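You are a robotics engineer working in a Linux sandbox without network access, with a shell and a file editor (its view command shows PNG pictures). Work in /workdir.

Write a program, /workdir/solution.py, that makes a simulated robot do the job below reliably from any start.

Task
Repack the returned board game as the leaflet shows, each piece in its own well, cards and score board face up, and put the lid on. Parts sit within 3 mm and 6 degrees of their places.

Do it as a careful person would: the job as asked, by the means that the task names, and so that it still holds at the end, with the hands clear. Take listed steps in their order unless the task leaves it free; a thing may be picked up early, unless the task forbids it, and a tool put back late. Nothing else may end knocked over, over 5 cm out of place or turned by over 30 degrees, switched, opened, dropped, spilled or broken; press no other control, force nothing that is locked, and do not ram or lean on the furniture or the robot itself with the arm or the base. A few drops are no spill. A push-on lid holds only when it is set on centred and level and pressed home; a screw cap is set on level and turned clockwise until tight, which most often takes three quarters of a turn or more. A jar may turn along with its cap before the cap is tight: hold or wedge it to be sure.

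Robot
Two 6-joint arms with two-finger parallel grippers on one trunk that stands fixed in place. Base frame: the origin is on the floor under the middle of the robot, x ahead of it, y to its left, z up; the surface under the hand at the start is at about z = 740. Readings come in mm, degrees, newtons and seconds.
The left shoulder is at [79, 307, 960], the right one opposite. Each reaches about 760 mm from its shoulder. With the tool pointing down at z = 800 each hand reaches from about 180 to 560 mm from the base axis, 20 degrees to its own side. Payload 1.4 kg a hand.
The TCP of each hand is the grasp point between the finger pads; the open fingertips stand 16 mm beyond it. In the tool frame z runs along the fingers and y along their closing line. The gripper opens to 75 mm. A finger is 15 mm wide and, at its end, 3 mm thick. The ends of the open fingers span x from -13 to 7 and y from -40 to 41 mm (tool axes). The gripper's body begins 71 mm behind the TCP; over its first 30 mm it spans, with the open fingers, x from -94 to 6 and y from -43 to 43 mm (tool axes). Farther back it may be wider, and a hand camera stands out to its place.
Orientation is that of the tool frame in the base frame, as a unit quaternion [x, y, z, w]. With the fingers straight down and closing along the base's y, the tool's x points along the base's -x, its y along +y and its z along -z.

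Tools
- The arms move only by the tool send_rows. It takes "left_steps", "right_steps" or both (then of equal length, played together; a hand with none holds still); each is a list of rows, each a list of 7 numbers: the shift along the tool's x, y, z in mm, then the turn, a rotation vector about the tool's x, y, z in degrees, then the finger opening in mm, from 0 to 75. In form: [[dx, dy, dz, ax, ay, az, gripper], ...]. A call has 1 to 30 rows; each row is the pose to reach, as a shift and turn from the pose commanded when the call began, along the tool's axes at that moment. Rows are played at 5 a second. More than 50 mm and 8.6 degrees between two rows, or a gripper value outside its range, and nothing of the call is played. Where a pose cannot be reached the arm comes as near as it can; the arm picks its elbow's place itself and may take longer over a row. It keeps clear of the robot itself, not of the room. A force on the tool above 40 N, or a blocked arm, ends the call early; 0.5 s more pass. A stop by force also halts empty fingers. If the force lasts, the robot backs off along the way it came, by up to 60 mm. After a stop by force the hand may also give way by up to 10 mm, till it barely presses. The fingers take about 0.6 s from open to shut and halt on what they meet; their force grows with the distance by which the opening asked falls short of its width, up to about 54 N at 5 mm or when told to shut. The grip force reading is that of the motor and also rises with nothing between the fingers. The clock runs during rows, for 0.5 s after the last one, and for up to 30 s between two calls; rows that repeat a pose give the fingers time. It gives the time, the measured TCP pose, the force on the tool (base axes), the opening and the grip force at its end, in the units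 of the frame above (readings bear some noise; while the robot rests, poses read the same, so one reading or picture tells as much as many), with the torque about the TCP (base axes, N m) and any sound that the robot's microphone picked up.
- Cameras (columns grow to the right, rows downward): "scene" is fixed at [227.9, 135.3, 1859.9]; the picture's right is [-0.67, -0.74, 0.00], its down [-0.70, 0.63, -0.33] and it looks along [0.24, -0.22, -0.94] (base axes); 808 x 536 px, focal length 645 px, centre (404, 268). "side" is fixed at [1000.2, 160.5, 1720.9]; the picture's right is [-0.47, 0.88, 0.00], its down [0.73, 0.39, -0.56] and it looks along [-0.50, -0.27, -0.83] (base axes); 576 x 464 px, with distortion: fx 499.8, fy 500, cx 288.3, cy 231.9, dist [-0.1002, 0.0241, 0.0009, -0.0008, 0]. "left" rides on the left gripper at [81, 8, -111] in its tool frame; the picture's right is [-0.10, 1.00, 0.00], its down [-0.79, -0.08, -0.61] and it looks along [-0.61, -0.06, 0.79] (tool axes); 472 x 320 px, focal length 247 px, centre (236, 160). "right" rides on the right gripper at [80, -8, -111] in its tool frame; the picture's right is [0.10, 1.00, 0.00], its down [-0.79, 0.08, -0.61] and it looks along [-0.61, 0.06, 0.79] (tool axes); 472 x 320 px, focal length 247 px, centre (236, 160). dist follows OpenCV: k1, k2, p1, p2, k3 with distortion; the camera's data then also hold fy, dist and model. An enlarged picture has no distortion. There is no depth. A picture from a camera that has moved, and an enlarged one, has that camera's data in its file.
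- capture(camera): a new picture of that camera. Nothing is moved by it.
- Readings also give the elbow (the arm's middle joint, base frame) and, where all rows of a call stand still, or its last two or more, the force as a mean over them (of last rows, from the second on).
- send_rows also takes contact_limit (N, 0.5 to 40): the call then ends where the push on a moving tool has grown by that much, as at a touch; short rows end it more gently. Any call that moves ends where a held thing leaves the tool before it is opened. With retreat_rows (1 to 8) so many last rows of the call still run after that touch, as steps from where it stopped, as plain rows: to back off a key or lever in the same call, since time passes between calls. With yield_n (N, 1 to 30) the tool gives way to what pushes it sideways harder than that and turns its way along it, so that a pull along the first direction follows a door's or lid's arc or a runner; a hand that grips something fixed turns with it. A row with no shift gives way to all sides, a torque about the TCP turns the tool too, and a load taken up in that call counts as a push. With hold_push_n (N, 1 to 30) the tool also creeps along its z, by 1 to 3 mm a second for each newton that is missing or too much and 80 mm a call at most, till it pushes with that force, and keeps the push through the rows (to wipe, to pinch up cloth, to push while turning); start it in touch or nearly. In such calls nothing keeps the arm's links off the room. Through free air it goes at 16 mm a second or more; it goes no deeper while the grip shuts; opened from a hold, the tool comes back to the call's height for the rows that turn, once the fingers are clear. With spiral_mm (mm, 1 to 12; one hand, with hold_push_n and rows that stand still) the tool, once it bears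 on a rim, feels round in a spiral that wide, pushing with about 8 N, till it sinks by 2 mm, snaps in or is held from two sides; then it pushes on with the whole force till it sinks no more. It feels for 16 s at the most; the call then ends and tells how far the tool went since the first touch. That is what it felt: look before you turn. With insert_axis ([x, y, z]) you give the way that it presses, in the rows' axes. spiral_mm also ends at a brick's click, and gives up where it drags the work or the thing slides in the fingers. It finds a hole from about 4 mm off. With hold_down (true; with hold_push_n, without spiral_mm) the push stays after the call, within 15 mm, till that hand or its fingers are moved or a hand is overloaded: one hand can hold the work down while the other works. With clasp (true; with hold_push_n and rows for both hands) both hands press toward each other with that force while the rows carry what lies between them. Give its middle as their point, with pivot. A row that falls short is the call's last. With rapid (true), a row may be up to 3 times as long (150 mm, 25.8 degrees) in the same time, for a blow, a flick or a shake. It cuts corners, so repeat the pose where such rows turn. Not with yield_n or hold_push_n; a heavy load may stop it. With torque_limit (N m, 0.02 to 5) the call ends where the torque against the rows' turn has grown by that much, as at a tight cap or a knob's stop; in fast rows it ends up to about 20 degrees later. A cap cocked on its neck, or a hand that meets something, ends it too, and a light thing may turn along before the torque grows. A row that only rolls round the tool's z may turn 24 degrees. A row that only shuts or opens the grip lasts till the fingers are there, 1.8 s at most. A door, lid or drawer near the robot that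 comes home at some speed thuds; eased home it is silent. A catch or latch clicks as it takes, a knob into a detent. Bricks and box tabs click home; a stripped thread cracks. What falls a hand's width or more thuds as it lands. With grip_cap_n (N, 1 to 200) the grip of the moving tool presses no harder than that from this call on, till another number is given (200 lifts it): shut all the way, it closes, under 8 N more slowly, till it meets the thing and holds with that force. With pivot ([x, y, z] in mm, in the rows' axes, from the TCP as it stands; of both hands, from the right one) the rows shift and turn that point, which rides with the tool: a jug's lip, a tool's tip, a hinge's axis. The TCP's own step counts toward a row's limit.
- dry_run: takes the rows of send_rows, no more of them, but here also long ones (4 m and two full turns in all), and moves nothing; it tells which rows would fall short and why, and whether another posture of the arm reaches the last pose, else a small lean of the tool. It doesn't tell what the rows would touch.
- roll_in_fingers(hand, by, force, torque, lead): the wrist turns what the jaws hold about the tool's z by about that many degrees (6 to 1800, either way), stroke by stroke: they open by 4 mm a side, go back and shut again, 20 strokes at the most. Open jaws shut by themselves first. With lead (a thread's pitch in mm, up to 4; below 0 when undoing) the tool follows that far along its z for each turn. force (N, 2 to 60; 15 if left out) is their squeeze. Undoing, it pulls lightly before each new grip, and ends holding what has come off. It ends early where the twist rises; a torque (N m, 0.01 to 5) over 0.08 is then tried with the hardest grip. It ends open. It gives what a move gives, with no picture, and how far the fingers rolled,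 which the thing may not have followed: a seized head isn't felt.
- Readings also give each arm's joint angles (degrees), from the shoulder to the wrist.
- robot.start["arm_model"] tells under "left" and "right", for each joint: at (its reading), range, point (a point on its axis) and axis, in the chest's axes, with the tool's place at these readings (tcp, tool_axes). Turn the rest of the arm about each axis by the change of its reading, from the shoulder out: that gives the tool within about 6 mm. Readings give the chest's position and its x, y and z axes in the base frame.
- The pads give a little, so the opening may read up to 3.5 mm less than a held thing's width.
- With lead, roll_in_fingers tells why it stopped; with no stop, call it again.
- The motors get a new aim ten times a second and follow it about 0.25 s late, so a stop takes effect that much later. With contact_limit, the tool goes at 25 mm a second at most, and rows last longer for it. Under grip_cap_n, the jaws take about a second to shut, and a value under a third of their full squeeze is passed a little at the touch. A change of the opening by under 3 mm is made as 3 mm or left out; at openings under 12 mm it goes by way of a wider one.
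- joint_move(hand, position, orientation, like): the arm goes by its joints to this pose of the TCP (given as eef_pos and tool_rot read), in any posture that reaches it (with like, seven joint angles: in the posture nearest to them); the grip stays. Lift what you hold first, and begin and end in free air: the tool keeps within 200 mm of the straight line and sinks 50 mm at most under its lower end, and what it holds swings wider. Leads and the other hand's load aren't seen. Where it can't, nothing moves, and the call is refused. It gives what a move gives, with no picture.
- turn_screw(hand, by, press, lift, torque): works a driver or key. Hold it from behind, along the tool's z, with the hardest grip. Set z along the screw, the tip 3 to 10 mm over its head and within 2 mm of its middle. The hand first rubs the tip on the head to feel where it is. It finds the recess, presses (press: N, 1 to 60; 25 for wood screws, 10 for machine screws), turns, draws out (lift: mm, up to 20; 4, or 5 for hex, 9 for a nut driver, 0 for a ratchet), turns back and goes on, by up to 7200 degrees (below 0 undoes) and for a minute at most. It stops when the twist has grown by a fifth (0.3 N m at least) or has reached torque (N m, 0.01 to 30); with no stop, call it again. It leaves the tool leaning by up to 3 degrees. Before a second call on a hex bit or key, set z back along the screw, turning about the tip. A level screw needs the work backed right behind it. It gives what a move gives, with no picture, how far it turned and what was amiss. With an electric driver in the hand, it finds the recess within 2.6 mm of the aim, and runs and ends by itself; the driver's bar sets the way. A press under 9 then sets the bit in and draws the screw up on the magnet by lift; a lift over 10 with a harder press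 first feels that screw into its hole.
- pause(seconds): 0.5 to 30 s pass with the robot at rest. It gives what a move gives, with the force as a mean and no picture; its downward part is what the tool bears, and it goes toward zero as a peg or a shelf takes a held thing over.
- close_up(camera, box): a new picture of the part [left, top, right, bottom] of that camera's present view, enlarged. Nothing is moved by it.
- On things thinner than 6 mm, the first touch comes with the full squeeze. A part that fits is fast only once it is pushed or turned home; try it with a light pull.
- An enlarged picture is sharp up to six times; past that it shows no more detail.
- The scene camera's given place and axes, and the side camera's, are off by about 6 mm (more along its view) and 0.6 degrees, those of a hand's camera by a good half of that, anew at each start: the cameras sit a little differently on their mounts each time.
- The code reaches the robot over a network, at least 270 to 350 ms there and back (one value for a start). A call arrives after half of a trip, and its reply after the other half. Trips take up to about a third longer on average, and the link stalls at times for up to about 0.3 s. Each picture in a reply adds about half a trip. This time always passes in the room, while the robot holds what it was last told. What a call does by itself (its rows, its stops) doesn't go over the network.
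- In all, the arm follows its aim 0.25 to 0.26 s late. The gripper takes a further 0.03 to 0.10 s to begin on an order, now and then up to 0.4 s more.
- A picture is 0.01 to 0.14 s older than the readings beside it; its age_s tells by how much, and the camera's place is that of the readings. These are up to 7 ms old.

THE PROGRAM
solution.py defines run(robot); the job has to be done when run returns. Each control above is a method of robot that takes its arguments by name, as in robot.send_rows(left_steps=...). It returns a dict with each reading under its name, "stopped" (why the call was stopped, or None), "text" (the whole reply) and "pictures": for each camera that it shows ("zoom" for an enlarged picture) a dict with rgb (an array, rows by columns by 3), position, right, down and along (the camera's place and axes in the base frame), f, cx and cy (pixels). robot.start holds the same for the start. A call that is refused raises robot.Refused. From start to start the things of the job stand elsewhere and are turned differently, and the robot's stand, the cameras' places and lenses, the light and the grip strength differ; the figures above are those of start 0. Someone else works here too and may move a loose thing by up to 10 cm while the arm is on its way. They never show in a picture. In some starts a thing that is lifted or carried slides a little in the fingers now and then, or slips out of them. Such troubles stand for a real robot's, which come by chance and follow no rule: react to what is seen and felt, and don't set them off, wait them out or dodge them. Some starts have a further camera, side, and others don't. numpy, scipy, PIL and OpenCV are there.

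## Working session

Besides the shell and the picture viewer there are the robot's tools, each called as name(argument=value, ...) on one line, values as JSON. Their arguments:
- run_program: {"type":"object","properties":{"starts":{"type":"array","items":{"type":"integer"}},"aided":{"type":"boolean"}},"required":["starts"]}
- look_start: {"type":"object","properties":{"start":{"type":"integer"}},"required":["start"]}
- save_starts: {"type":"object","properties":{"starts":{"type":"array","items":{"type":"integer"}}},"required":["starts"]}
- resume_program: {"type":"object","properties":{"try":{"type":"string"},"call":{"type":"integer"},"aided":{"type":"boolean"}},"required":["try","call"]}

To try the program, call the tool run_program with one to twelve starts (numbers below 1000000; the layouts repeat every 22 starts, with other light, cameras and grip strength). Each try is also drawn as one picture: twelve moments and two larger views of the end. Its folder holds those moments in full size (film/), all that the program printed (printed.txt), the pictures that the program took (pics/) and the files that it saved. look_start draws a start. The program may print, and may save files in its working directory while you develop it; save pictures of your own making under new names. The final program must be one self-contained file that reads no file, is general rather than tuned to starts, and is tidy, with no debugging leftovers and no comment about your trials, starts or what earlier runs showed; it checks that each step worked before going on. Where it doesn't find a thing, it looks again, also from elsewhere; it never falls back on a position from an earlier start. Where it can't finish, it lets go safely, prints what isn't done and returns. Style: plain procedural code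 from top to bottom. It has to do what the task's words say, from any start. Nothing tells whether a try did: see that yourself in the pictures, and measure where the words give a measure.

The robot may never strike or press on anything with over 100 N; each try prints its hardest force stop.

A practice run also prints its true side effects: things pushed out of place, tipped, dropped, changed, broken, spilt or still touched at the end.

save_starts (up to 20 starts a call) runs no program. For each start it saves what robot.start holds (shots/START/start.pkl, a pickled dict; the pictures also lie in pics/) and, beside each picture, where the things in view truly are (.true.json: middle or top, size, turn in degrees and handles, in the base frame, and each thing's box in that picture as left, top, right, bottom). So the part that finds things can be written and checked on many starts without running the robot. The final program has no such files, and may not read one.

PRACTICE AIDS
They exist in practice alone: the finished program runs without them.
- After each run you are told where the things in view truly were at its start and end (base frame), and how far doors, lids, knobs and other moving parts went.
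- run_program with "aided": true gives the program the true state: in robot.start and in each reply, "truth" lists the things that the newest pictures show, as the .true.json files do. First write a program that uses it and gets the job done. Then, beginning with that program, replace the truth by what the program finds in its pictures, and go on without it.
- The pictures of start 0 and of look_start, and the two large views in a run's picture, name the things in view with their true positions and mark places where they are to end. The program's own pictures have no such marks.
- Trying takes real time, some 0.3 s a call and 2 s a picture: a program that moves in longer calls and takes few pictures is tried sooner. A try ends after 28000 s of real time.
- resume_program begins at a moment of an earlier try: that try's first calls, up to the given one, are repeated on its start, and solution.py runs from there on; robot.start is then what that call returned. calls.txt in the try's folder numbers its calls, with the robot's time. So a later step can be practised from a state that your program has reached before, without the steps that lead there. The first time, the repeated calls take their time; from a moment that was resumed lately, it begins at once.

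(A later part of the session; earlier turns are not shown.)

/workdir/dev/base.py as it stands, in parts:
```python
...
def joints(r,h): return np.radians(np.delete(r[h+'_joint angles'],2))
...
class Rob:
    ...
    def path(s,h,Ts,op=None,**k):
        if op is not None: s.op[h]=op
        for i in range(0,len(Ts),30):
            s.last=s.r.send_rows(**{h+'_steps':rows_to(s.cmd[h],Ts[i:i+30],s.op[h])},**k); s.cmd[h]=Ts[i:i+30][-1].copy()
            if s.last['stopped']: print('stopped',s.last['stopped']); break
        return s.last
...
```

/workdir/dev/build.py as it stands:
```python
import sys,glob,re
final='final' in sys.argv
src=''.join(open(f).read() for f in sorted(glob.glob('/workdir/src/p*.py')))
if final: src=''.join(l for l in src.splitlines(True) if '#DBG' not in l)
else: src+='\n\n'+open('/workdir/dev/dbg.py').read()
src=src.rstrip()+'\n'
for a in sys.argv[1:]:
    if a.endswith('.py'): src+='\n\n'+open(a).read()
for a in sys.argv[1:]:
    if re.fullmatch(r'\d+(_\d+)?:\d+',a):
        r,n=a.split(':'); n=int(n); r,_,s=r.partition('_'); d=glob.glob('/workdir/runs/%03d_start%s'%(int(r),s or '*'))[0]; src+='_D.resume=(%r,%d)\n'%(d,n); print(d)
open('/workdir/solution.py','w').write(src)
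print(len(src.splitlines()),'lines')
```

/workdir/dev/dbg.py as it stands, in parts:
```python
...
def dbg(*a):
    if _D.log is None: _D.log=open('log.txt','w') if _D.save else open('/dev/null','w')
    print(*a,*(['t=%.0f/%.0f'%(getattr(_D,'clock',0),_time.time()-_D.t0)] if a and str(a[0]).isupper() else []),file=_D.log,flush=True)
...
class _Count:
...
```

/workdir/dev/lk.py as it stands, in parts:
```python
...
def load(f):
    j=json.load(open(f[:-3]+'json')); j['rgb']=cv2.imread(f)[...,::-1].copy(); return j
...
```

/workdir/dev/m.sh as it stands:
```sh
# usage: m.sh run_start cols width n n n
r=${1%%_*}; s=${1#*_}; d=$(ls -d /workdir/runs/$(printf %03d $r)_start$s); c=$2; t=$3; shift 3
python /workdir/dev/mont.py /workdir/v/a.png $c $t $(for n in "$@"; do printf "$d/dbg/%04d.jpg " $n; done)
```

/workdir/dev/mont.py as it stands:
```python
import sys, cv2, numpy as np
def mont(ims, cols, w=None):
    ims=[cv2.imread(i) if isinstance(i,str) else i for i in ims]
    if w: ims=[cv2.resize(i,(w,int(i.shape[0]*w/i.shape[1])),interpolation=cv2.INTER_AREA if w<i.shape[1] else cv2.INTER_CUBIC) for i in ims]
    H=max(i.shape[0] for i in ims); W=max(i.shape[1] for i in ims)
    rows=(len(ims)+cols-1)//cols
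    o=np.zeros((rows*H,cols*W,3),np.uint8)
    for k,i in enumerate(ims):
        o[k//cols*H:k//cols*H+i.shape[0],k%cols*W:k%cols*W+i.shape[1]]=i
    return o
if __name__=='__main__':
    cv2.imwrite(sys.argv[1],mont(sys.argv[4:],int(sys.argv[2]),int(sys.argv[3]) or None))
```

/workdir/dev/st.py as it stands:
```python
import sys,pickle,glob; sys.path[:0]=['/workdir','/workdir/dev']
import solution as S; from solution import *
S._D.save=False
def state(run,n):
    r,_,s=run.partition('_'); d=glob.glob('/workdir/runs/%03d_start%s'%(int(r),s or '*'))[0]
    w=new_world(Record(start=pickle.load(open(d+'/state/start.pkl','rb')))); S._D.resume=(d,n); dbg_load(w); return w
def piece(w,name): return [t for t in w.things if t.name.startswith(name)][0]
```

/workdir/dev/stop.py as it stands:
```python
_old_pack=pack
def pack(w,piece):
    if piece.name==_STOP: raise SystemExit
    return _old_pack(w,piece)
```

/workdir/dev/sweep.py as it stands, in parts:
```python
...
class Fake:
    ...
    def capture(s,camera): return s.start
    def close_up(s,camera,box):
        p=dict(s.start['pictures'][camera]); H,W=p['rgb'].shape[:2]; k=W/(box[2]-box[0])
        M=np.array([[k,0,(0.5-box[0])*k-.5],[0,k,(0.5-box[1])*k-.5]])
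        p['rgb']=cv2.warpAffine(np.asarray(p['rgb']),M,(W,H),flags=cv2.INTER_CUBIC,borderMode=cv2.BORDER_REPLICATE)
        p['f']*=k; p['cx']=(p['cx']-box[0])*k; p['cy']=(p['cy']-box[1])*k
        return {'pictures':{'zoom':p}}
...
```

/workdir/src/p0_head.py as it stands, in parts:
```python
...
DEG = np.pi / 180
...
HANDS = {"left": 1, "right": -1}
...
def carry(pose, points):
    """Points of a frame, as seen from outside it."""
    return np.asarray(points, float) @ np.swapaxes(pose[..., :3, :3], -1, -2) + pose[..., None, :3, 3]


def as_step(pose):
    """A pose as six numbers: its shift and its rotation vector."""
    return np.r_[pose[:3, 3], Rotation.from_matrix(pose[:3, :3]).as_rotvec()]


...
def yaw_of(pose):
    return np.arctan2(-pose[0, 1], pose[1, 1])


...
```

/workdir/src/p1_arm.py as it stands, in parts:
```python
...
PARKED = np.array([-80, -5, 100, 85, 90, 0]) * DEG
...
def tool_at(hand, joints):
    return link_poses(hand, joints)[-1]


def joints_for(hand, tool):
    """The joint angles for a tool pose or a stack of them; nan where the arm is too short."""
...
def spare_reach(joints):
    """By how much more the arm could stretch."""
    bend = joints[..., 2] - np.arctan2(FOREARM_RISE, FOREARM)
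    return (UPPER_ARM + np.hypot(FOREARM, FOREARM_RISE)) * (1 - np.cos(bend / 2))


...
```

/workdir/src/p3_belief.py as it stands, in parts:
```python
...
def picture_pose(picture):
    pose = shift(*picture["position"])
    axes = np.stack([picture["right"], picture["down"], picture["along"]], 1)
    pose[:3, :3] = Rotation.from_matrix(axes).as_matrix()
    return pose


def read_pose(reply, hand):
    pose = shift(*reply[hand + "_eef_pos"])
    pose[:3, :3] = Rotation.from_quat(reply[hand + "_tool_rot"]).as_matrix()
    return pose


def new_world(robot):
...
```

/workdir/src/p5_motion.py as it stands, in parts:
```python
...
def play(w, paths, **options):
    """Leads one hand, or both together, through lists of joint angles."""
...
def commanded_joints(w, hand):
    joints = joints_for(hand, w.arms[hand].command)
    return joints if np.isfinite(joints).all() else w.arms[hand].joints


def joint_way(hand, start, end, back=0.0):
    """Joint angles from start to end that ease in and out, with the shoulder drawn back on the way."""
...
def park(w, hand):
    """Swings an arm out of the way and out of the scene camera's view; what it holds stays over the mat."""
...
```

```bash
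cd /workdir; sed -n 8,40p runs/073_start166/joints.txt | awk '{print $1,$2,$3," cmd",$4,$5,$6,$7,$8,$9," read",$10,$11,$12,$13,$14,$15," F",$16,$17,$18," tool",$19,$20,$21}'; sh dev/m.sh 73_166 3 460 11 13 15 19 23 31
```

```text
396 left 28  cmd 57.615 53.773 58.229 68.606 89.987 -107.873  read 57.706 53.755 57.725 68.585 90.408 -107.119  F -5.8 8.5 -0.4  tool 355.59 -90.54 839.95
399 left 6  cmd 58.018 55.636 62.848 61.765 90.272 -106.467  read 57.994 55.768 61.977 62.682 90.445 -106.717  F -0.5 -0.7 1.9  tool 353.17 -90.38 805.44
401 left 4  cmd 58.051 56.266 62.481 61.378 90.345 -106.57  read 58.039 56.462 61.716 62.249 90.445 -106.786  F 0.1 -1.3 1.3  tool 353.85 -91.22 800.94
402 left 2  cmd 58.058 55.747 62.924 61.097 90.445 -106.714  read 58.142 56.405 61.99 62.091 90.596 -106.681  F 5.2 -7.9 -1.2  tool 352.92 -91.05 800.01
403 left 2  cmd 57.991 55.81 62.752 61.265 90.597 -107.202  read 57.977 56.356 62.179 61.996 90.494 -106.96  F 5.0 -8.1 -1.5  tool 353.04 -90.46 799.34
405 left 2  cmd 57.836 56.024 62.108 61.743 90.364 -107.467  read 57.964 56.385 62.0 61.994 90.551 -106.974  F -1.4 1.2 -1.9  tool 353.07 -90.49 797.94
407 left 2  cmd 57.854 55.827 62.511 61.363 90.383 -107.402  read 57.944 56.285 62.139 61.85 90.503 -106.995  F -1.3 0.7 -2.2  tool 353.15 -90.72 798.22
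409 left 5  cmd 57.888 56.06 62.928 60.675 90.386 -107.27  read 58.0 56.293 62.545 61.333 90.456 -107.053  F -3.5 5.1 -0.4  tool 352.97 -91.02 796.51
410 left 5  cmd 57.94 56.797 63.619 59.814 90.456 -107.269  read 58.093 56.24 63.393 60.452 90.92 -106.96  F 3.3 -6.2 9.1  tool 353.34 -90.03 793.71
412 left 3  cmd 58.014 55.642 63.459 60.453 90.812 -107.297  read 58.127 56.299 62.583 60.749 91.092 -106.816  F 0.0 -0.7 -1.9  tool 355.06 -92.49 797.58
413 left 3  cmd 58.225 55.014 64.24 59.717 91.095 -106.459  read 58.343 55.808 63.257 60.57 91.092 -106.729  F 4.5 -6.5 -1.8  tool 352.74 -92.26 798.49
414 left 2  cmd 58.09 54.994 64.239 59.745 91.078 -107.352  read 58.178 55.794 63.212 60.625 91.091 -106.894  F 5.5 -8.5 -2.0  tool 353.33 -91.98 798.76
416 left 3  cmd 58.169 55.075 64.077 59.926 90.961 -107.186  read 58.28 55.885 63.165 60.838 91.081 -106.902  F 5.8 -9.1 -0.8  tool 352.95 -90.85 797.42
418 left 2  cmd 58.247 55.245 63.735 60.252 90.981 -107.168  read 58.362 55.693 63.483 60.714 91.081 -106.934  F 5.9 -9.6 -1.8  tool 352.43 -90.52 797.72
420 left 4  cmd 58.302 55.578 63.983 59.71 90.97 -107.2  read 58.422 55.697 63.7 60.086 91.149 -106.879  F 2.3 -4.9 1.1  tool 353.12 -91.77 796.97
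421 left 6  cmd 58.353 56.096 65.121 58.327 91.147 -107.111  read 58.469 55.657 64.653 59.241 91.557 -106.946  F 2.1 -4.2 7.9  tool 353.02 -90.2 793.62
423 left 3  cmd 58.185 55.033 64.821 59.146 91.427 -107.574  read 58.196 55.388 64.71 59.234 91.459 -107.449  F 4.5 -10.1 -1.7  tool 353.67 -90.96 796.28
424 left 2  cmd 57.99 54.66 65.032 59.821 91.443 -108.025  read 58.131 54.888 65.307 59.342 91.553 -107.625  F 5.6 -9.4 -2.2  tool 352.77 -89.01 797.62
425 left 2  cmd 57.964 55.569 64.24 60.229 91.545 -108.162  read 58.009 55.247 64.438 59.848 91.552 -107.747  F -5.3 7.5 0.5  tool 354.52 -90.31 799.72
427 left 3  cmd 58.128 54.748 65.152 58.993 91.411 -107.427  read 58.249 55.01 64.524 59.641 91.514 -107.739  F 0.9 -0.7 0.8  tool 354.11 -91.32 799.88
428 left 2  cmd 58.098 54.372 65.528 58.616 91.503 -108.26  read 58.241 55.007 64.889 59.488 91.61 -107.745  F 5.4 -8.0 -1.5  tool 353.63 -90.07 798.36
430 left 2  cmd 58.347 54.695 64.965 59.099 91.423 -107.473  read 58.425 55.05 64.495 59.482 91.57 -107.807  F -3.1 5.3 -1.2  tool 354.24 -91.76 799.18
431 left 2  cmd 58.294 54.235 65.64 58.492 91.561 -108.287  read 58.369 54.907 65.004 59.266 91.513 -107.86  F 4.0 -7.2 -1.5  tool 353.58 -90.59 798.26
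433 left 5  cmd 58.233 54.776 65.65 58.19 91.401 -108.384  read 58.375 55.021 65.022 58.982 91.569 -107.857  F 3.0 -5.2 1.0  tool 354.02 -91.18 797.22
434 left 6  cmd 58.315 55.562 66.255 57.267 91.565 -108.061  read 58.387 55.16 65.734 58.195 91.977 -107.847  F 2.6 -5.5 8.3  tool 354.6 -89.98 794.17
436 left 3  cmd 58.65 54.062 66.737 57.577 91.885 -107.208  read 58.76 54.755 65.999 57.942 92.053 -107.355  F 5.3 -8.7 -2.2  tool 352.25 -92.41 796.46
437 left 2  cmd 58.516 53.766 66.866 57.404 92.017 -107.969  read 58.604 54.38 65.996 58.266 92.154 -107.513  F 5.7 -9.5 -1.7  tool 352.91 -92.0 799.52
438 left 2  cmd 58.464 53.629 67.136 57.217 92.139 -108.023  read 58.601 54.171 66.581 57.889 92.15 -107.644  F 5.4 -9.1 -2.6  tool 352.22 -90.91 798.66
440 left 2  cmd 58.648 53.768 66.848 57.457 92.044 -107.494  read 58.706 54.255 66.447 57.944 92.153 -107.538  F 0.4 -0.8 -2.1  tool 352.27 -90.83 797.92
442 left 2  cmd 58.779 53.772 66.886 57.412 92.037 -107.464  read 58.785 54.259 66.391 57.996 92.153 -107.573  F -0.5 0.9 -1.6  tool 352.36 -90.91 798.26
444 left 5  cmd 58.812 54.047 67.199 56.784 92.023 -107.583  read 58.855 54.301 66.883 57.465 92.155 -107.503  F 2.9 -5.9 0.5  tool 351.85 -90.54 795.93
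445 left 5  cmd 58.843 55.054 67.354 56.3 92.154 -107.545  read 58.88 54.472 67.108 57.171 92.202 -107.591  F -1.0 3.1 7.4  tool 351.65 -90.52 794.48
447 left 3  cmd 58.619 53.852 67.241 57.048 92.093 -108.17  read 58.673 54.419 66.637 57.384 92.31 -107.805  F 4.9 -9.1 -2.2  tool 353.14 -91.97 797.09
```

View /workdir/v/a.png

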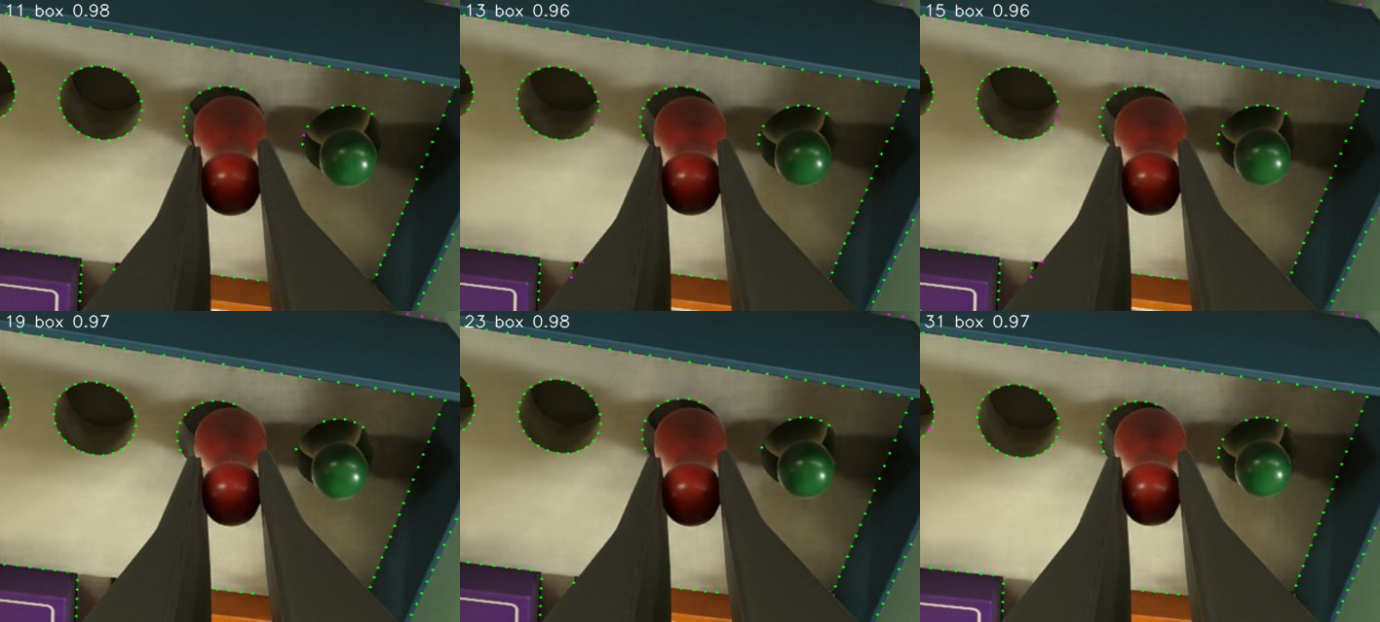

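```bash
cd /workdir; ls runs/072_start166 runs/072_start166/pics | head -30; cat runs/072_start166/pics/$(ls runs/072_start166/pics | grep json | sed -n 40p); cat > dev/o12.py <<'EOF'
from st import *
import json,os,re
for run in sys.argv[1:]:
    r,_,s=run.partition('_'); d=glob.glob('/workdir/runs/%03d_start%s'%(int(r),s))[0]
    start=pickle.load(open(d+'/state/start.pkl','rb')); w=new_world(Record(start=start))
    print(run,{h:w.arms[h].mount[:3,3].round(2) for h in HANDS})
    J={}
    for l in open(d+'/joints.txt'):
        a=l.split(); J[(int(a[0]),a[1])]=np.array(a[9:15],float)*DEG
    print(sorted(os.listdir(d+'/pics'))[:12])
EOF
cd dev; python o12.py 72_166 72_165 72_167; head -20 ../runs/072_start166/calls.txt
```

```text
runs/072_start166:
calls.txt
dbg
film
film.png
joints.txt
log.txt
pics
printed.txt
solution.py
state

runs/072_start166/pics:
000_left.json
000_left.png
000_right.json
000_right.png
000_scene.json
000_scene.png
000_side.json
000_side.png
003_scene.json
003_scene.png
004_zoom.json
004_zoom.png
005_zoom.json
005_zoom.png
006_zoom.json
006_zoom.png
008_zoom.json
{"position": [270.3, 102.2, 920.4], "right": [0.3501, 0.9365, 0.0184], "down": [0.7487, -0.2917, 0.5952], "along": [0.5628, -0.1946, -0.8033], "f": 297.0, "cx": 283.6, "cy": 167.9, "age_s": 0.02}72_166 {'left': array([  80.2 ,    6.73, -110.93]), 'right': array([  80.45,   -8.61, -110.1 ])}
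['000_left.json', '000_left.png', '000_right.json', '000_right.png', '000_scene.json', '000_scene.png', '000_side.json', '000_side.png', '003_scene.json', '003_scene.png', '004_zoom.json', '004_zoom.png']
72_165 {'left': array([  80.3 ,    7.06, -110.88]), 'right': array([  80.69,   -8.41, -110.18])}
['000_left.json', '000_left.png', '000_right.json', '000_right.png', '000_scene.json', '000_scene.png', '000_side.json', '000_side.png', '003_scene.json', '003_scene.png', '004_zoom.json', '004_zoom.png']
72_167 {'left': array([  80.08,    8.38, -111.12]), 'right': array([  79.68,   -7.64, -110.05])}
['000_left.json', '000_left.png', '000_right.json', '000_right.png', '000_scene.json', '000_scene.png', '000_side.json', '000_side.png', '003_scene.json', '003_scene.png', '004_zoom.json', '004_zoom.png']
1 1.5 s joint_move
2 3.8 s joint_move
3 4.2 s capture
4 8.1 s close_up
5 8.9 s close_up
6 9.7 s close_up
7 10.5 s close_up
8 11.2 s close_up
9 12.1 s close_up
10 12.9 s close_up
11 14.0 s close_up
12 14.8 s close_up
13 15.7 s close_up
14 16.5 s close_up
15 17.4 s close_up
16 18.1 s close_up
17 25.2 s send_rows
18 27.7 s send_rows
19 28.1 s capture
20 31.3 s send_rows
```

```bash
cd /workdir; cat > dev/o12.py <<'EOF'
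from st import *
import json,os,re
for run in sys.argv[1:]:
    r,_,s=run.partition('_'); d=glob.glob('/workdir/runs/%03d_start%s'%(int(r),s))[0]
    start=pickle.load(open(d+'/state/start.pkl','rb')); w=new_world(Record(start=start))
    J={}
    for l in open(d+'/joints.txt'):
        a=l.split(); J[int(a[0])]=(a[1],np.array(a[9:15],float)*DEG,np.array(a[3:9],float)*DEG,int(a[2]))
    out=[]
    for f in sorted(glob.glob(d+'/pics/*.json')):
        n=int(os.path.basename(f).split('_')[0]); p=json.load(open(f))
        if n-1 in J and p['position'][2]<1500:
            h,q,c,rows=J[n-1]
            tool=picture_pose(p)@inv(w.arms[h].mount); e=as_step(inv(tool_at(h,q))@tool)
            if norm(e[:3])<20: out.append((n,h,rows,e[:3],(tool-tool_at(h,q))[:3,3],e[3:]/DEG,(joints_for(h,tool)-q)/DEG,(c-q)/DEG,spare_reach(q)))
    print(run,len(out),'rms',np.sqrt(np.mean([o[3]**2 for o in out],0)).round(2),'mean',[np.mean([o[3] for o in out if o[1]==h],0).round(2) for h in HANDS])
    if len(sys.argv)==2:
        for o in out[::3]: print(o[0],o[1][0],o[2],'tool',o[3].round(1),'base',o[4].round(1),'rot',o[5].round(2),'dq',o[6].round(2),'cmd-q',o[7].round(2),round(o[8]))
EOF
cd dev; python o12.py 72_166 | cut -c1-220 | head -60; python o12.py 72_165 72_167 72_168 72_169 72_170
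```

```text
72_166 29 rms [2.79 1.97 4.55] mean [array([-0.48,  1.49, -1.32]), np.float64(nan)]
441 l 2 tool [ 2.3  2.6 -5.5] base [ 2.6 -1.9  5.7] rot [ 1.54 -2.   -1.02] dq [-0.62  2.75 -6.94  6.24 -1.47  0.44] cmd-q [-0.15 -0.2  -0.17 -0.21 -0.09 -0.45] 58
457 l 6 tool [ 2.3  3.  -6.9] base [ 2.6 -2.2  7.1] rot [ 1.11 -1.67 -1.46] dq [-0.51  2.14 -6.11  5.53 -1.26  0.98] cmd-q [-0.06  0.34  0.81 -1.24  0.04 -0.29] 60
464 l 2 tool [-3.2  1.8  3.6] base [-2.5 -2.6 -3.6] rot [ 1.58 -1.43 -1.41] dq [ 0.16  2.76 -4.7   3.89 -0.86  1.62] cmd-q [-0.13 -0.73  0.61 -0.53 -0.07 -0.5 ] 60
471 l 7 tool [-0.6  0.9 -3.6] base [-0.4 -0.9  3.7] rot [ 1.04  0.67 -1.42] dq [ 0.48  0.99 -2.64  2.42  0.99  1.91] cmd-q [-0.12  0.36 -0.01  0.43 -0.63 -0.28] 57
520 l 2 tool [-2.8  1.   0.6] base [-2.4 -1.7 -0.6] rot [-2.43  1.06 -0.07] dq [ 0.46 -2.63  5.39 -5.39  0.32  0.47] cmd-q [-0.09  0.23 -0.18  0.46 -0.01 -0.22] 50
529 l 8 tool [ -2.1   2.7 -15.5] base [-1.6 -3.2 15.4] rot [-0.85  1.73 -0.13] dq [ 0.85 -2.09  0.67  0.14  1.42  0.94] cmd-q [-0.07  0.48  0.19 -0.84 -0.09 -0.03] 53
606 l 2 tool [-1.   1.8  2.4] base [ 0.5 -2.2 -2.3] rot [ 1.04 -2.27 -0.6 ] dq [-0.76  1.46 -2.46  1.77 -2.43 -0.24] cmd-q [-0.11 -0.45  0.17 -0.05  0.02 -0.48] 62
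613 l 2 tool [-4.7  2.8 -1.6] base [-1.3 -5.2  2.1] rot [ 0.63 -2.34 -0.68] dq [-0.37  1.02 -2.68  1.99 -2.42  0.28] cmd-q [-0.1  -0.28 -0.27 -0.09 -0.12 -0.35] 62
624 l 2 tool [6.  1.  0.1] base [ 5.   3.4 -0.7] rot [-0.59 -1.64 -0.36] dq [-1.3  -0.69  1.33 -1.31 -1.59 -0.85] cmd-q [-0.05 -0.52  0.33 -0.45  0.01  0.21] 59
664 l 2 tool [-1.4 -1.7  3.1] base [ 1.9 -1.8 -2.8] rot [ 16.35   1.02 133.91] dq [   5.05   -0.09    1.2     3.53  -11.65 -129.45] cmd-q [-0.12 -0.09 -0.07  0.38 -0.08 -0.48] 59
72_165 0 rms nan mean [np.float64(nan), np.float64(nan)]
72_167 2 rms [0.38 6.69 7.18] mean [array([ 0.21, -5.1 ,  0.85]), array([ -0.49,  -7.96, -10.12])]
72_168 10 rms [2.32 1.19 4.17] mean [array([-0.45, -0.59,  1.77]), np.float64(nan)]
72_169 0 rms nan mean [np.float64(nan), np.float64(nan)]
72_170 0 rms nan mean [np.float64(nan), np.float64(nan)]
numpy/_core/fromnumeric.py:3860: RuntimeWarning: Mean of empty slice.
  return _methods._mean(a, axis=axis, dtype=dtype,
numpy/_core/_methods.py:144: RuntimeWarning: invalid value encountered in scalar divide
  ret = ret.dtype.type(ret / rcount)
numpy/_core/fromnumeric.py:3860: RuntimeWarning: Mean of empty slice.
  return _methods._mean(a, axis=axis, dtype=dtype,
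numpy/_core/_methods.py:144: RuntimeWarning: invalid value encountered in scalar divide
  ret = ret.dtype.type(ret / rcount)
```

```bash
cd /workdir; cat > dev/x.py <<'EOF'
_STOP='blue pawn'
_old_view=view_of
_N=[0]
def view_of(w,camera,thing,margin=8.0):
    if camera not in HANDS: return _old_view(w,camera,thing,margin)
    arm=w.arms[camera]; q0=arm.joints.copy()
    v=_old_view(w,camera,thing,margin)
    r=w.robot.pause(seconds=0.5); q2=joints_for(camera,read_pose(r,camera))
    p=w.robot.capture(camera=camera)['pictures'][camera]; q3=joints_for(camera,picture_pose(p)@inv(arm.mount))
    r2=w.robot.pause(seconds=2); q4=joints_for(camera,read_pose(r2,camera))
    T=lambda q:(tool_at(camera,q)-tool_at(camera,q0))[:3,3].round(2)
    dbg('VIEW pic',T(v.joints),'pause',T(q2),'pic2',T(q3),'pause2',T(q4),'cmd',(arm.command-tool_at(camera,q0))[:3,3].round(2),'mount',(inv(read_pose(r,camera))@picture_pose(p)-arm.mount)[:3,3].round(2),r[camera+'_joint angles'],r[camera+'_wrist_force'])
    _N[0]+=1
    if _N[0]>12: raise SystemExit
    return v
EOF
python dev/build.py dev/stop.py dev/x.py 72_166:383
```

```text
/workdir/runs/072_start166
2700 lines
```

resume_program(try="072_start166", call=383)

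```text
start 166: the program ran to its end; ended at 766 s after 78 calls; force stops 0; side effects: game pawn red is still touched; picture: runs/074_start166/film.png
truly, at the start (base frame, mm): blue game box middle [384.0, -11.0, 764.0], turned 166.0 degrees; game pawn middle [658.0, 312.0, 756.0], turned -109.0 degrees; game pawn middle [647.0, 402.0, 756.0], turned 10.0 degrees; game pawn middle [334.0, 135.0, 756.0], turned -88.0 degrees; game pawn middle [682.0, 173.0, 756.0], turned -10.0 degrees; game die middle [594.0, -136.0, 749.0], turned -51.0 degrees; game die middle [643.0, -12.0, 749.0], turned 161.0 degrees; sand timer middle [458.0, 416.0, 775.0], turned 70.0 degrees; token tub middle [486.0, 240.0, 753.0], turned 27.0 degrees; card pack middle [568.0, 125.0, 749.0], turned 174.0 degrees; card pack middle [456.0, 333.0, 749.0], turned 114.0 degrees; score board middle [408.0, -259.0, 746.0], turned -114.0 degrees; picture lid middle [586.0, -282.0, 756.0], turned 87.0 degrees
truly, at the end (base frame, mm): blue game box middle [313.0, -39.0, 764.0], turned 91.0 degrees; game pawn middle [358.0, -123.0, 761.0], turned 163.0 degrees; game pawn middle [358.0, -96.0, 780.0], turned -153.0 degrees; game pawn middle [334.0, 135.0, 756.0], turned -88.0 degrees; game pawn middle [682.0, 173.0, 756.0], turned -10.0 degrees; game die middle [362.0, 43.0, 762.0], turned -89.0 degrees; game die middle [363.0, 6.0, 762.0], turned -180.0 degrees; sand timer middle [330.0, 22.0, 761.0], turned -179.0 degrees; token tub middle [281.0, 39.0, 759.0], turned 43.0 degrees; card pack middle [283.0, -104.0, 763.0], turned 90.0 degrees; card pack middle [282.0, -25.0, 763.0], turned 90.0 degrees; score board middle [408.0, -259.0, 746.0], turned -114.0 degrees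; picture lid middle [586.0, -282.0, 756.0], turned 87.0 degrees
```

```bash
cd /workdir; grep VIEW runs/074_start166/log.txt | cut -c1-250; cat src/p1_arm.py | sed -n 1,75p
```

```text
VIEW pic [0.11 0.57 0.13] pause [0.1 0.1 0. ] pic2 [0.23 0.57 0.15] pause2 [ 0.2  0.1 -0. ] cmd [ 0.07 -0.62 -1.38] mount [-0.01  0.68 -0.04] [-12.2, 35.5, 0.0, 87.9, 57.6, 92.7, -12.6] [-7.0, -0.5, 0.2]
VIEW pic [ 0.29  0.31 -0.09] pause [-0.   0.  -0.2] pic2 [ 0.13  0.29 -0.23] pause2 [-0.2  0.  -0.4] cmd [ 0.99  0.69 -3.44] mount [-0.11  0.22  0.04] [-12.1, 40.3, 0.0, 94.1, 46.6, 92.8, -12.6] [-1.1, -0.6, 2.4]
VIEW pic [-0.1   0.06  0.12] pause [ 0.1  0.  -0.1] pic2 [-0.12  0.05  0.11] pause2 [ 0.1  0.  -0.2] cmd [ 0.59 -0.35 -2.26] mount [ 0.22  0.03 -0.2 ] [-12.1, 42.9, 0.0, 94.8, 43.5, 92.8, -12.6] [-3.3, -0.3, 1.2]
VIEW pic [-2.97 -0.04  0.98] pause [-2.6 -0.3  1. ] pic2 [-2.8   0.23  1.42] pause2 [-2.3 -0.2  1.3] cmd [-2.19 -0.09  3.76] mount [ 0.4   0.58 -0.26] [-11.9, 36.7, 0.0, 90.2, 54.4, 92.8, -12.6] [0.4, 0.6, -3.5]
VIEW pic [ 0.55 -1.89  0.4 ] pause [ 0.1 -0.1  0. ] pic2 [ 0.66 -2.    0.39] pause2 [ 0.2 -0.2 -0.1] cmd [-1.67  0.78 -2.18] mount [ 0.21  2.   -0.28] [57.6, 53.6, 0.0, 58.3, 68.1, 90.4, -107.4] [-5.9, 9.0, -1.1]
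VIEW pic [ 0.1  -0.22  0.  ] pause [-0.35  1.59 -0.5 ] pic2 [ 0.1  -0.22 -0.09] pause2 [-0.35  1.59 -0.6 ] cmd [-2.22  2.68 -2.58] mount [ 0.14  1.87 -0.28] [57.6, 53.7, 0.0, 58.2, 68.1, 90.4, -107.4] [-4.1, 6.6, 0.4]
VIEW pic [ 0.93 -1.81 -0.4 ] pause [ 0.5 -0.  -0.6] pic2 [ 0.92 -1.79 -0.49] pause2 [ 0.5  0.1 -0.9] cmd [-0.64  0.21 -3.25] mount [0.3  1.75 0.13] [57.9, 55.8, 0.0, 62.2, 62.4, 90.5, -107.0] [-2.2, 3.8, 1.8]
VIEW pic [ 0.42 -1.91  0.23] pause [ 0.1 -0.1  0.2] pic2 [ 0.46 -2.05  0.52] pause2 [ 0.2 -0.3  0.5] cmd [ 1.37 -1.47  2.63] mount [ 0.19  2.07 -0.07] [58.0, 56.3, 0.0, 62.6, 61.5, 90.5, -107.0] [0.3, -1.8, -1.8]
VIEW pic [ 0.42 -1.71  0.32] pause [0.  0.1 0.1] pic2 [ 0.43 -1.62  0.42] pause2 [0.  0.1 0.2] cmd [ 1.23 -0.78  2.91] mount [ 0.23  2.07 -0.12] [57.9, 56.1, 0.0, 62.5, 61.5, 90.5, -107.0] [4.3, -6.4, -1.8]
VIEW pic [ 0.47 -1.72  0.19] pause [ 0.1 -0.1  0.2] pic2 [ 0.6  -1.76  0.27] pause2 [ 0.2 -0.3  0.3] cmd [ 1.23 -0.73  2.66] mount [0.27 1.82 0.08] [57.9, 56.1, 0.0, 62.6, 61.4, 90.5, -107.1] [1.1, -3.0, -1.7]
VIEW pic [ 0.48 -1.91  0.28] pause [ 0.1 -0.1  0. ] pic2 [ 0.51 -1.95  0.36] pause2 [ 0.2 -0.2  0. ] cmd [ 1.18 -0.83 -0.64] mount [ 0.02  2.03 -0.27] [58.0, 55.8, 0.0, 64.0, 59.7, 90.5, -107.2] [2.8, -4.6, 2.3]
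VIEW pic [ 0.37 -1.69  0.09] pause [-0.   0.   0.1] pic2 [ 0.37 -1.69  0.29] pause2 [-0.  -0.   0.3] cmd [ 1.28 -0.6   3.34] mount [0.21 1.79 0.04] [58.0, 55.3, 0.0, 64.4, 59.6, 90.5, -107.4] [4.2, -7.7, -1.5]
VIEW pic [ 0.3  -1.7   0.48] pause [ 0.  -0.1  0.1] pic2 [ 0.32 -1.73  0.67] pause2 [ 0.1 -0.1  0.6] cmd [ 0.81 -0.57  3.16] mount [ 0.39  1.6  -0.21] [58.0, 55.2, 0.0, 64.4, 59.6, 90.5, -107.4] [2.2, -2.8, -2.2]
# ---------------------------------------------------------------- the arms

DOWN = np.diag([-1.0, 1, -1, 1])
UPPER_ARM, FOREARM, FOREARM_RISE, WRIST_LINK = 264.0, 245.0, 60.0, 74.0
WRIST_TO_TCP = np.array([-44.0, 0, -166.3])
JOINT_AXES = (Z, Y, Y, Y, X, Z)
JOINT_LOW = np.array([-148, -88, 10, -88, 2, -118]) * DEG
JOINT_HIGH = np.array([173, 118, 175, 88, 178, 118]) * DEG
EASY_MARGIN = np.array([20, 15, 20, 15, 20, 20])
PARKED = np.array([-80, -5, 100, 85, 90, 0]) * DEG
WAITING = np.array([-25, 15, 108, 57, 90, 0]) * DEG
LINK_MASSES = ((1, (0, 0, 132), 1.24), (2, (120, 0, 55), 0.85), (3, (0, 0, -50), 0.46),
               (4, (0, 0, -20), 0.35), (5, (-5, 0, -70), 0.65))

# A finger in slices across the tool's z: z, least x, and thickness.
FINGER = np.array([(16, -4.5, 2.9), (0, -18.5, 5.4), (-12, -25.6, 7.4), (-39, -60, 17), (-52, -94, 23), (-70, -94, 23)])
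FINGER_FRONT = 6.5
PAD = np.array([0.0, 0, 10])


def shoulder(hand):
    return np.array([60.0, 300 * HANDS[hand], 960])


def joint_signs(hand):
    return np.array([-HANDS[hand], 1, 1, 1, HANDS[hand], HANDS[hand]])


def link_poses(hand, joints):
    """The frames of the six joints and, last, of the tool."""
    angles = (joints - np.array([0, 0, 90, 90, 90, 0]) * DEG) * joint_signs(hand)
    links = (shoulder(hand), (20, 0, 0), (0, 0, UPPER_ARM), (FOREARM, 0, FOREARM_RISE), (0, 0, -WRIST_LINK), (0, 0, 0))
    poses = [np.eye(4)]
    for link, axis, angle in zip(links, JOINT_AXES, angles):
        poses.append(poses[-1] @ shift(*link) @ turn(axis, angle))
    return poses[1:] + [poses[-1] @ shift(*WRIST_TO_TCP) @ DOWN]


def tool_at(hand, joints):
    return link_poses(hand, joints)[-1]


def joints_for(hand, tool):
    """The joint angles for a tool pose or a stack of them; nan where the arm is too short."""
    flange = tool @ DOWN
    wrist = tool[..., :3, 3] - flange[..., :3, :3] @ WRIST_TO_TCP - shoulder(hand)
    bearing = np.arctan2(wrist[..., 1], wrist[..., 0])
    local = turn(Z, -bearing) @ flange
    pitch = np.arctan2(local[..., 0, 2], local[..., 2, 2])
    lean = np.arcsin(np.clip(-local[..., 1, 2], -1, 1))
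    roll = np.arctan2(local[..., 1, 0], local[..., 1, 1])
    out = np.hypot(wrist[..., 0], wrist[..., 1]) - 20 + WRIST_LINK * np.sin(pitch)
    up = wrist[..., 2] + WRIST_LINK * np.cos(pitch)
    forearm = np.hypot(FOREARM, FOREARM_RISE)
    cosine = (out ** 2 + up ** 2 - UPPER_ARM ** 2 - forearm ** 2) / (2 * UPPER_ARM * forearm)
    bend = np.arccos(np.where(np.abs(cosine) <= 1, cosine, np.nan))
    second = np.arctan2(out, up) - np.arctan2(forearm * np.sin(bend), UPPER_ARM + forearm * np.cos(bend))
    third = bend + np.arctan2(FOREARM_RISE, FOREARM)
    side = HANDS[hand]
    return np.stack([-side * bearing, second, third, pitch + np.pi - second - third,
                     np.pi / 2 + side * lean, side * roll], -1)


def spare_reach(joints):
    """By how much more the arm could stretch."""
    bend = joints[..., 2] - np.arctan2(FOREARM_RISE, FOREARM)
    return (UPPER_ARM + np.hypot(FOREARM, FOREARM_RISE)) * (1 - np.cos(bend / 2))


def stand_gap(hand, tools):
    """How far tool poses are from those that the robot refuses as too near its own stand."""
    points = carry(tools, [(80, 0, -111), (-44, 0, -166), (-44, 0, -95), (0, 0, 0), (-80, 0, -60)])
    shelf = norm(np.maximum(points[..., ::2] - (182, 869), 0), axis=-1)
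    foot = np.hypot(norm(points[..., :2] - shoulder(hand)[:2], axis=-1), np.maximum(points[..., 2] - 988, 0)) - 76
    return (np.minimum(shelf, foot) - (2, 11, 56, 9, 4)).min(-1)
```

```bash
cd /workdir; cat > dev/x.py <<'EOF'
def run(robot):
    robot=_Count(robot); w=new_world(robot); rows=[]
    def note(h,r=None,p=None):
        r=r or robot.pause(seconds=1.0); p=p or robot.close_up(camera=h,box=[100,100,140,130])['pictures']['zoom']
        rows.append((h,read_pose(r,h),picture_pose(p),np.array(r[h+'_joint angles'])))
    for h in HANDS: note(h,robot.start,robot.start['pictures'][h])
    for h in HANDS: park(w,h); note(h)
    rng=np.random.default_rng(1)
    for h in HANDS:
        for k in range(14):
            q=np.array([rng.uniform(-50,55),rng.uniform(5,25),rng.uniform(70,100),rng.uniform(40,75),rng.uniform(60,120),rng.uniform(-110,110)])*DEG
            if tool_at(h,q)[2,3]<900: continue
            way,_=joint_way(h,commanded_joints(w,h),q)
            try: play(w,{h:way+way[-1:]*3})
            except Trouble as t: print(t); continue
            note(h)
        way,_=joint_way(h,commanded_joints(w,h),PARKED); play(w,{h:way})
    _pickle.dump(rows,open('rows.pkl','wb'))
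EOF
python dev/build.py dev/x.py
```

```text
2696 lines
```

run_program(starts=[166,167,165])

```text
start 166: the program ran to its end; ended at 212 s after 92 calls; force stops 0; side effects: none; picture: runs/075_start166/film.png
truly, at the start (base frame, mm): blue game box middle [384.0, -11.0, 764.0], turned 166.0 degrees; game pawn middle [658.0, 312.0, 756.0], turned -109.0 degrees; game pawn middle [647.0, 402.0, 756.0], turned 10.0 degrees; game pawn middle [334.0, 135.0, 756.0], turned -88.0 degrees; game pawn middle [682.0, 173.0, 756.0], turned -10.0 degrees; game die middle [594.0, -136.0, 749.0], turned -51.0 degrees; game die middle [643.0, -12.0, 749.0], turned 161.0 degrees; sand timer middle [458.0, 416.0, 775.0], turned 70.0 degrees; token tub middle [486.0, 240.0, 753.0], turned 27.0 degrees; card pack middle [568.0, 125.0, 749.0], turned 174.0 degrees; card pack middle [456.0, 333.0, 749.0], turned 114.0 degrees; score board middle [408.0, -259.0, 746.0], turned -114.0 degrees; picture lid middle [586.0, -282.0, 756.0], turned 87.0 degrees
truly, at the end (base frame, mm): blue game box middle [384.0, -11.0, 764.0], turned 166.0 degrees; game pawn middle [658.0, 312.0, 756.0], turned -109.0 degrees; game pawn middle [647.0, 402.0, 756.0], turned 10.0 degrees; game pawn middle [334.0, 135.0, 756.0], turned -88.0 degrees; game pawn middle [682.0, 173.0, 756.0], turned -10.0 degrees; game die middle [594.0, -136.0, 749.0], turned -51.0 degrees; game die middle [643.0, -12.0, 749.0], turned 161.0 degrees; sand timer middle [458.0, 416.0, 775.0], turned 70.0 degrees; token tub middle [486.0, 240.0, 753.0], turned 27.0 degrees; card pack middle [568.0, 125.0, 749.0], turned 174.0 degrees; card pack middle [456.0, 333.0, 749.0], turned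 114.0 degrees; score board middle [408.0, -259.0, 746.0], turned -114.0 degrees; picture lid middle [586.0, -282.0, 756.0], turned 87.0 degrees

start 167: the program ran to its end; ended at 202 s after 92 calls; force stops 0; side effects: none; picture: runs/075_start167/film.png
truly, at the start (base frame, mm): blue game box middle [462.0, -28.0, 764.0], turned 171.0 degrees; game pawn middle [633.0, 382.0, 756.0], turned -45.0 degrees; game pawn middle [542.0, 225.0, 756.0], turned -154.0 degrees; game pawn middle [425.0, 259.0, 756.0], turned -142.0 degrees; game pawn middle [406.0, 158.0, 756.0], turned 103.0 degrees; game die middle [640.0, -109.0, 749.0], turned -4.0 degrees; game die middle [682.0, -56.0, 749.0], turned 174.0 degrees; sand timer middle [361.0, 328.0, 775.0], turned -15.0 degrees; token tub middle [773.0, 262.0, 753.0], turned -39.0 degrees; card pack middle [273.0, 272.0, 749.0], turned 94.0 degrees; card pack middle [502.0, 112.0, 749.0], turned -9.0 degrees; score board middle [349.0, -288.0, 746.0], turned -64.0 degrees; picture lid middle [587.0, -359.0, 756.0], turned -83.0 degrees
truly, at the end (base frame, mm): blue game box middle [462.0, -28.0, 764.0], turned 171.0 degrees; game pawn middle [633.0, 382.0, 756.0], turned -45.0 degrees; game pawn middle [542.0, 225.0, 756.0], turned -154.0 degrees; game pawn middle [425.0, 259.0, 756.0], turned -142.0 degrees; game pawn middle [406.0, 158.0, 756.0], turned 103.0 degrees; game die middle [640.0, -109.0, 749.0], turned -4.0 degrees; game die middle [682.0, -56.0, 749.0], turned 174.0 degrees; sand timer middle [361.0, 328.0, 775.0], turned -15.0 degrees; token tub middle [773.0, 262.0, 753.0], turned -39.0 degrees; card pack middle [273.0, 272.0, 749.0], turned 94.0 degrees; card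 pack middle [502.0, 112.0, 749.0], turned -9.0 degrees; score board middle [349.0, -288.0, 746.0], turned -64.0 degrees; picture lid middle [587.0, -359.0, 756.0], turned -83.0 degrees

start 165: the program ran to its end; ended at 213 s after 92 calls; force stops 0; side effects: none; picture: runs/075_start165/film.png
truly, at the start (base frame, mm): blue game box middle [519.0, 119.0, 764.0], turned 2.0 degrees; game pawn middle [366.0, 105.0, 756.0], turned 101.0 degrees; game pawn middle [590.0, 290.0, 756.0], turned -174.0 degrees; game pawn middle [364.0, 143.0, 756.0], turned -118.0 degrees; game pawn middle [507.0, 432.0, 756.0], turned -82.0 degrees; game die middle [524.0, -22.0, 749.0], turned -171.0 degrees; game die middle [464.0, 2.0, 749.0], turned -99.0 degrees; sand timer middle [663.0, 184.0, 775.0], turned 65.0 degrees; token tub middle [390.0, 310.0, 753.0], turned 86.0 degrees; card pack middle [650.0, 384.0, 749.0], turned 179.0 degrees; card pack middle [691.0, 298.0, 749.0], turned 170.0 degrees; score board middle [460.0, -99.0, 746.0], turned -166.0 degrees; picture lid middle [588.0, -320.0, 756.0], turned -93.0 degrees
truly, at the end (base frame, mm): blue game box middle [519.0, 119.0, 764.0], turned 2.0 degrees; game pawn middle [366.0, 105.0, 756.0], turned 101.0 degrees; game pawn middle [590.0, 290.0, 756.0], turned -174.0 degrees; game pawn middle [364.0, 143.0, 756.0], turned -118.0 degrees; game pawn middle [507.0, 432.0, 756.0], turned -82.0 degrees; game die middle [524.0, -22.0, 749.0], turned -171.0 degrees; game die middle [464.0, 2.0, 749.0], turned -99.0 degrees; sand timer middle [663.0, 184.0, 775.0], turned 65.0 degrees; token tub middle [390.0, 310.0, 753.0], turned 86.0 degrees; card pack middle [650.0, 384.0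, 749.0], turned 179.0 degrees; card pack middle [691.0, 298.0, 749.0], turned 170.0 degrees; score board middle [460.0, -99.0, 746.0], turned -166.0 degrees; picture lid middle [588.0, -320.0, 756.0], turned -93.0 degrees
```

```bash
cd /workdir/dev; cat > o13.py <<'EOF'
from st import *
for s in (166,167,165):
    rows=pickle.load(open('/workdir/runs/075_start%d/rows.pkl'%s,'rb'))
    for h in HANDS:
        R=[r for r in rows if r[0]==h]
        A=np.vstack([np.c_[r[1][:3,:3],np.eye(3)] for r in R]); b=np.concatenate([(r[2]-r[1])[:3,3] for r in R])
        x=np.linalg.lstsq(A,b,rcond=None)[0]; x0=np.linalg.lstsq(A[:,:3],b,rcond=None)[0]
        rot=np.array([as_step(inv(inv(R[0][1])@R[0][2])@inv(r[1])@r[2])[3:]/DEG for r in R])
        fk=np.array([(r[1]-tool_at(h,r[3][[0,1,3,4,5,6]]*DEG))[:3,3] for r in R])
        fc=np.array([(inv(tool_at(h,r[3][[0,1,3,4,5,6]]*DEG))@r[2])[:3,3] for r in R])
        print(s,h,len(R),'mount',x[:3].round(2),'base offset',x[3:].round(2),'rms',(A@x-b).std().round(2),'rigid rms',(A[:,:3]@x0-b).std().round(2),'rot sd',rot.std(0).round(3),'| read-FK',fk.mean(0).round(2),fk.std(0).round(2),'cam in FK',fc.mean(0).round(2),fc.std(0).round(2))
        if s==166 and h=='left':
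            for r in R: print('   ',(inv(r[1])@r[2])[:3,3].round(2),round(yaw_of(r[1])/DEG),(r[1]-tool_at(h,r[3][[0,1,3,4,5,6]]*DEG))[:3,3].round(2))
EOF
python o13.py
```

```text
166 left 16 mount [  80.49    7.72 -110.88] base offset [ 0.16 -0.61  0.06] rms 0.16 rigid rms 0.34 rot sd [0.07 0.07 0.04] | read-FK [ 0.01 -0.   -0.04] [0.22 0.16 0.25] cam in FK [  80.65    7.49 -110.88] [0.5  0.37 0.31]
    [  80.2     6.73 -110.93] 0 [0.15 0.11 0.06]
    [  80.68    7.39 -111.04] 79 [ 0.11  0.01 -0.27]
    [  79.96    7.17 -110.73] -22 [-0.2  -0.36 -0.02]
    [  80.03    7.   -110.68] -22 [-0.29 -0.04 -0.03]
    [  80.34    7.46 -110.91] -13 [-0.04  0.18 -0.49]
    [  81.36    8.   -111.21] 136 [ 0.07 -0.24  0.24]
    [  80.94    6.96 -110.6 ] 52 [-0.51  0.19  0.16]
    [  80.88    7.78 -110.99] 88 [ 0.1  -0.09 -0.38]
    [  81.14    7.82 -111.19] 121 [-0.02  0.01  0.13]
    [  81.03    7.05 -110.72] 43 [ 0.12  0.02 -0.31]
    [  81.09    7.67 -110.76] 102 [-0.   -0.1   0.31]
    [  80.82    7.44 -111.16] 27 [-0.   -0.17 -0.33]
    [  80.14    7.26 -111.17] -23 [0.09 0.12 0.26]
    [  80.57    7.29 -110.62] 25 [-0.11  0.02 -0.14]
    [  80.71    7.39 -110.67] 48 [0.17 0.1  0.  ]
    [  80.02    7.95 -110.79] -98 [0.49 0.2  0.22]
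166 right 16 mount [  80.42   -7.86 -110.95] base offset [-0.26 -0.67 -0.86] rms 0.18 rigid rms 0.34 rot sd [0.05 0.06 0.05] | read-FK [0.06 0.06 0.07] [0.24 0.24 0.3 ] cam in FK [  80.67   -8.21 -110.41] [0.54 0.49 0.37]
167 left 16 mount [  80.34    7.9  -110.79] base offset [0.32 0.56 0.18] rms 0.17 rigid rms 0.27 rot sd [0.08 0.08 0.07] | read-FK [-0.1   0.04 -0.  ] [0.15 0.24 0.22] cam in FK [  80.03    7.99 -110.9 ] [0.3  0.55 0.36]
167 right 16 mount [  80.44   -7.94 -110.76] base offset [ 0.62  0.29 -0.73] rms 0.15 rigid rms 0.29 rot sd [0.06 0.07 0.07] | read-FK [ 0.08 -0.    0.09] [0.23 0.25 0.26] cam in FK [  80.19   -7.93 -109.98] [0.4  0.43 0.22]
165 left 16 mount [  80.4     7.85 -110.93] base offset [ 0.29 -0.68  0.11] rms 0.14 rigid rms 0.38 rot sd [0.06 0.04 0.04] | read-FK [-0.09  0.07  0.02] [0.21 0.18 0.3 ] cam in FK [  80.5     7.47 -110.92] [0.48 0.39 0.23]
165 right 16 mount [  80.43   -7.88 -110.86] base offset [-0.22 -0.69 -0.79] rms 0.2 rigid rms 0.35 rot sd [0.06 0.04 0.06] | read-FK [ 0.03  0.01 -0.1 ] [0.15 0.21 0.28] cam in FK [  80.67   -8.14 -110.25] [0.65 0.57 0.39]
```

```bash
cd /workdir/dev; cat > o14.py <<'EOF'
from st import *
M={h:[] for h in HANDS}; seen=set()
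for f in glob.glob('/workdir/shots/*/start.pkl')+glob.glob('/workdir/runs/*/state/start.pkl'):
    k=f.split('start')[1].split('/')[0] if 'runs' in f else f.split('/')[3]
    if k in seen: continue
    seen.add(k); s=pickle.load(open(f,'rb'))
    for h in HANDS:
        m=inv(read_pose(s,h))@picture_pose(s['pictures'][h]); M[h].append(np.r_[m[:3,3],m[:3,2]])
for h in HANDS:
    a=np.array(M[h]); print(h,len(a),a.mean(0).round(3),a.std(0).round(3),np.abs(a-a.mean(0)).max(0).round(3))
EOF
python o14.py; grep -n "\.mount\|picture_pose\|view.joints" ../src/*.py
```

```text
left 140 [  80.34    7.88 -111.02   -0.61   -0.06    0.79] [0.65 0.57 0.31 0.   0.   0.  ] [2.22 1.25 2.5  0.   0.   0.  ]
right 140 [  80.35   -7.95 -109.99   -0.61    0.06    0.79] [0.74 0.57 0.58 0.   0.   0.  ] [4.8  1.21 5.83 0.   0.   0.  ]
../src/p3_belief.py:24:def picture_pose(picture):
../src/p3_belief.py:47:        mount = inv(pose) @ picture_pose(pictures[hand])
../src/p3_belief.py:58:    add_unknown(w, "scene", picture_pose(pictures["scene"]), spread((5, 5, 8), 0.6))
../src/p4_sight.py:48:    pixels = project(view, carry(inv(picture_pose(picture)), np.stack(grid, -1).reshape(-1, 3)))
../src/p4_sight.py:60:        joints = joints_for(camera, picture_pose(picture) @ inv(w.arms[camera].mount))
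../src/p4_sight.py:61:        view.joints = joints if np.isfinite(joints).all() else w.arms[camera].joints
../src/p4_sight.py:62:        note_joints(w, camera, view.joints)
../src/p6_search.py:334:        note_joints(w, view.camera, view.joints)
```

```bash
cd /workdir/dev; cat > o14.py <<'EOF'
from st import *
seen=set(); A=[]
for f in sorted(glob.glob('/workdir/shots/*/start.pkl')+glob.glob('/workdir/runs/*/state/start.pkl')):
    k=f.split('start')[1].split('/')[0] if 'runs' in f else f.split('/')[3]
    s=pickle.load(open(f,'rb')); o=[]
    for h in HANDS:
        o.append(picture_pose(s['pictures'][h])[:3,3]-carry(read_pose(s,h),[(80.43,7.87*HANDS[h],-110.87)])[0])
    if np.abs(o).max()>1.7: print(f,s['clock'],np.round(o,2).tolist())
    elif k not in seen: A.append(np.ravel(o))
    seen.add(k)
A=np.array(A); print(A.mean(0).round(2),A.std(0).round(2)); print(np.corrcoef(A.T).round(1))
EOF
python o14.py
```

```text
/workdir/runs/057_start41/state/start.pkl 0.0 [[0.89, 0.5, 0.19], [4.9, 0.58, -6.7]]
/workdir/runs/058_start110/state/start.pkl 0.0 [[2.28, 0.67, -2.37], [0.48, 0.42, -0.92]]
/workdir/runs/058_start112/state/start.pkl 0.0 [[0.45, -0.05, 0.23], [2.38, -0.16, -3.0]]
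/workdir/runs/062_start135/state/start.pkl 0.0 [[0.53, -0.24, -0.16], [1.67, -0.56, -2.54]]
[ 0.06  0.    0.17  0.02 -0.08 -0.81] [0.62 0.58 0.22 0.58 0.57 0.19]
[[ 1.   0.1  0.   0.7 -0.6  0.1]
 [ 0.1  1.  -0.1  0.6  0.6 -0. ]
 [ 0.  -0.1  1.  -0.  -0.2 -0. ]
 [ 0.7  0.6 -0.   1.  -0.1  0.1]
 [-0.6  0.6 -0.2 -0.1  1.  -0.1]
 [ 0.1 -0.  -0.   0.1 -0.1  1. ]]
```

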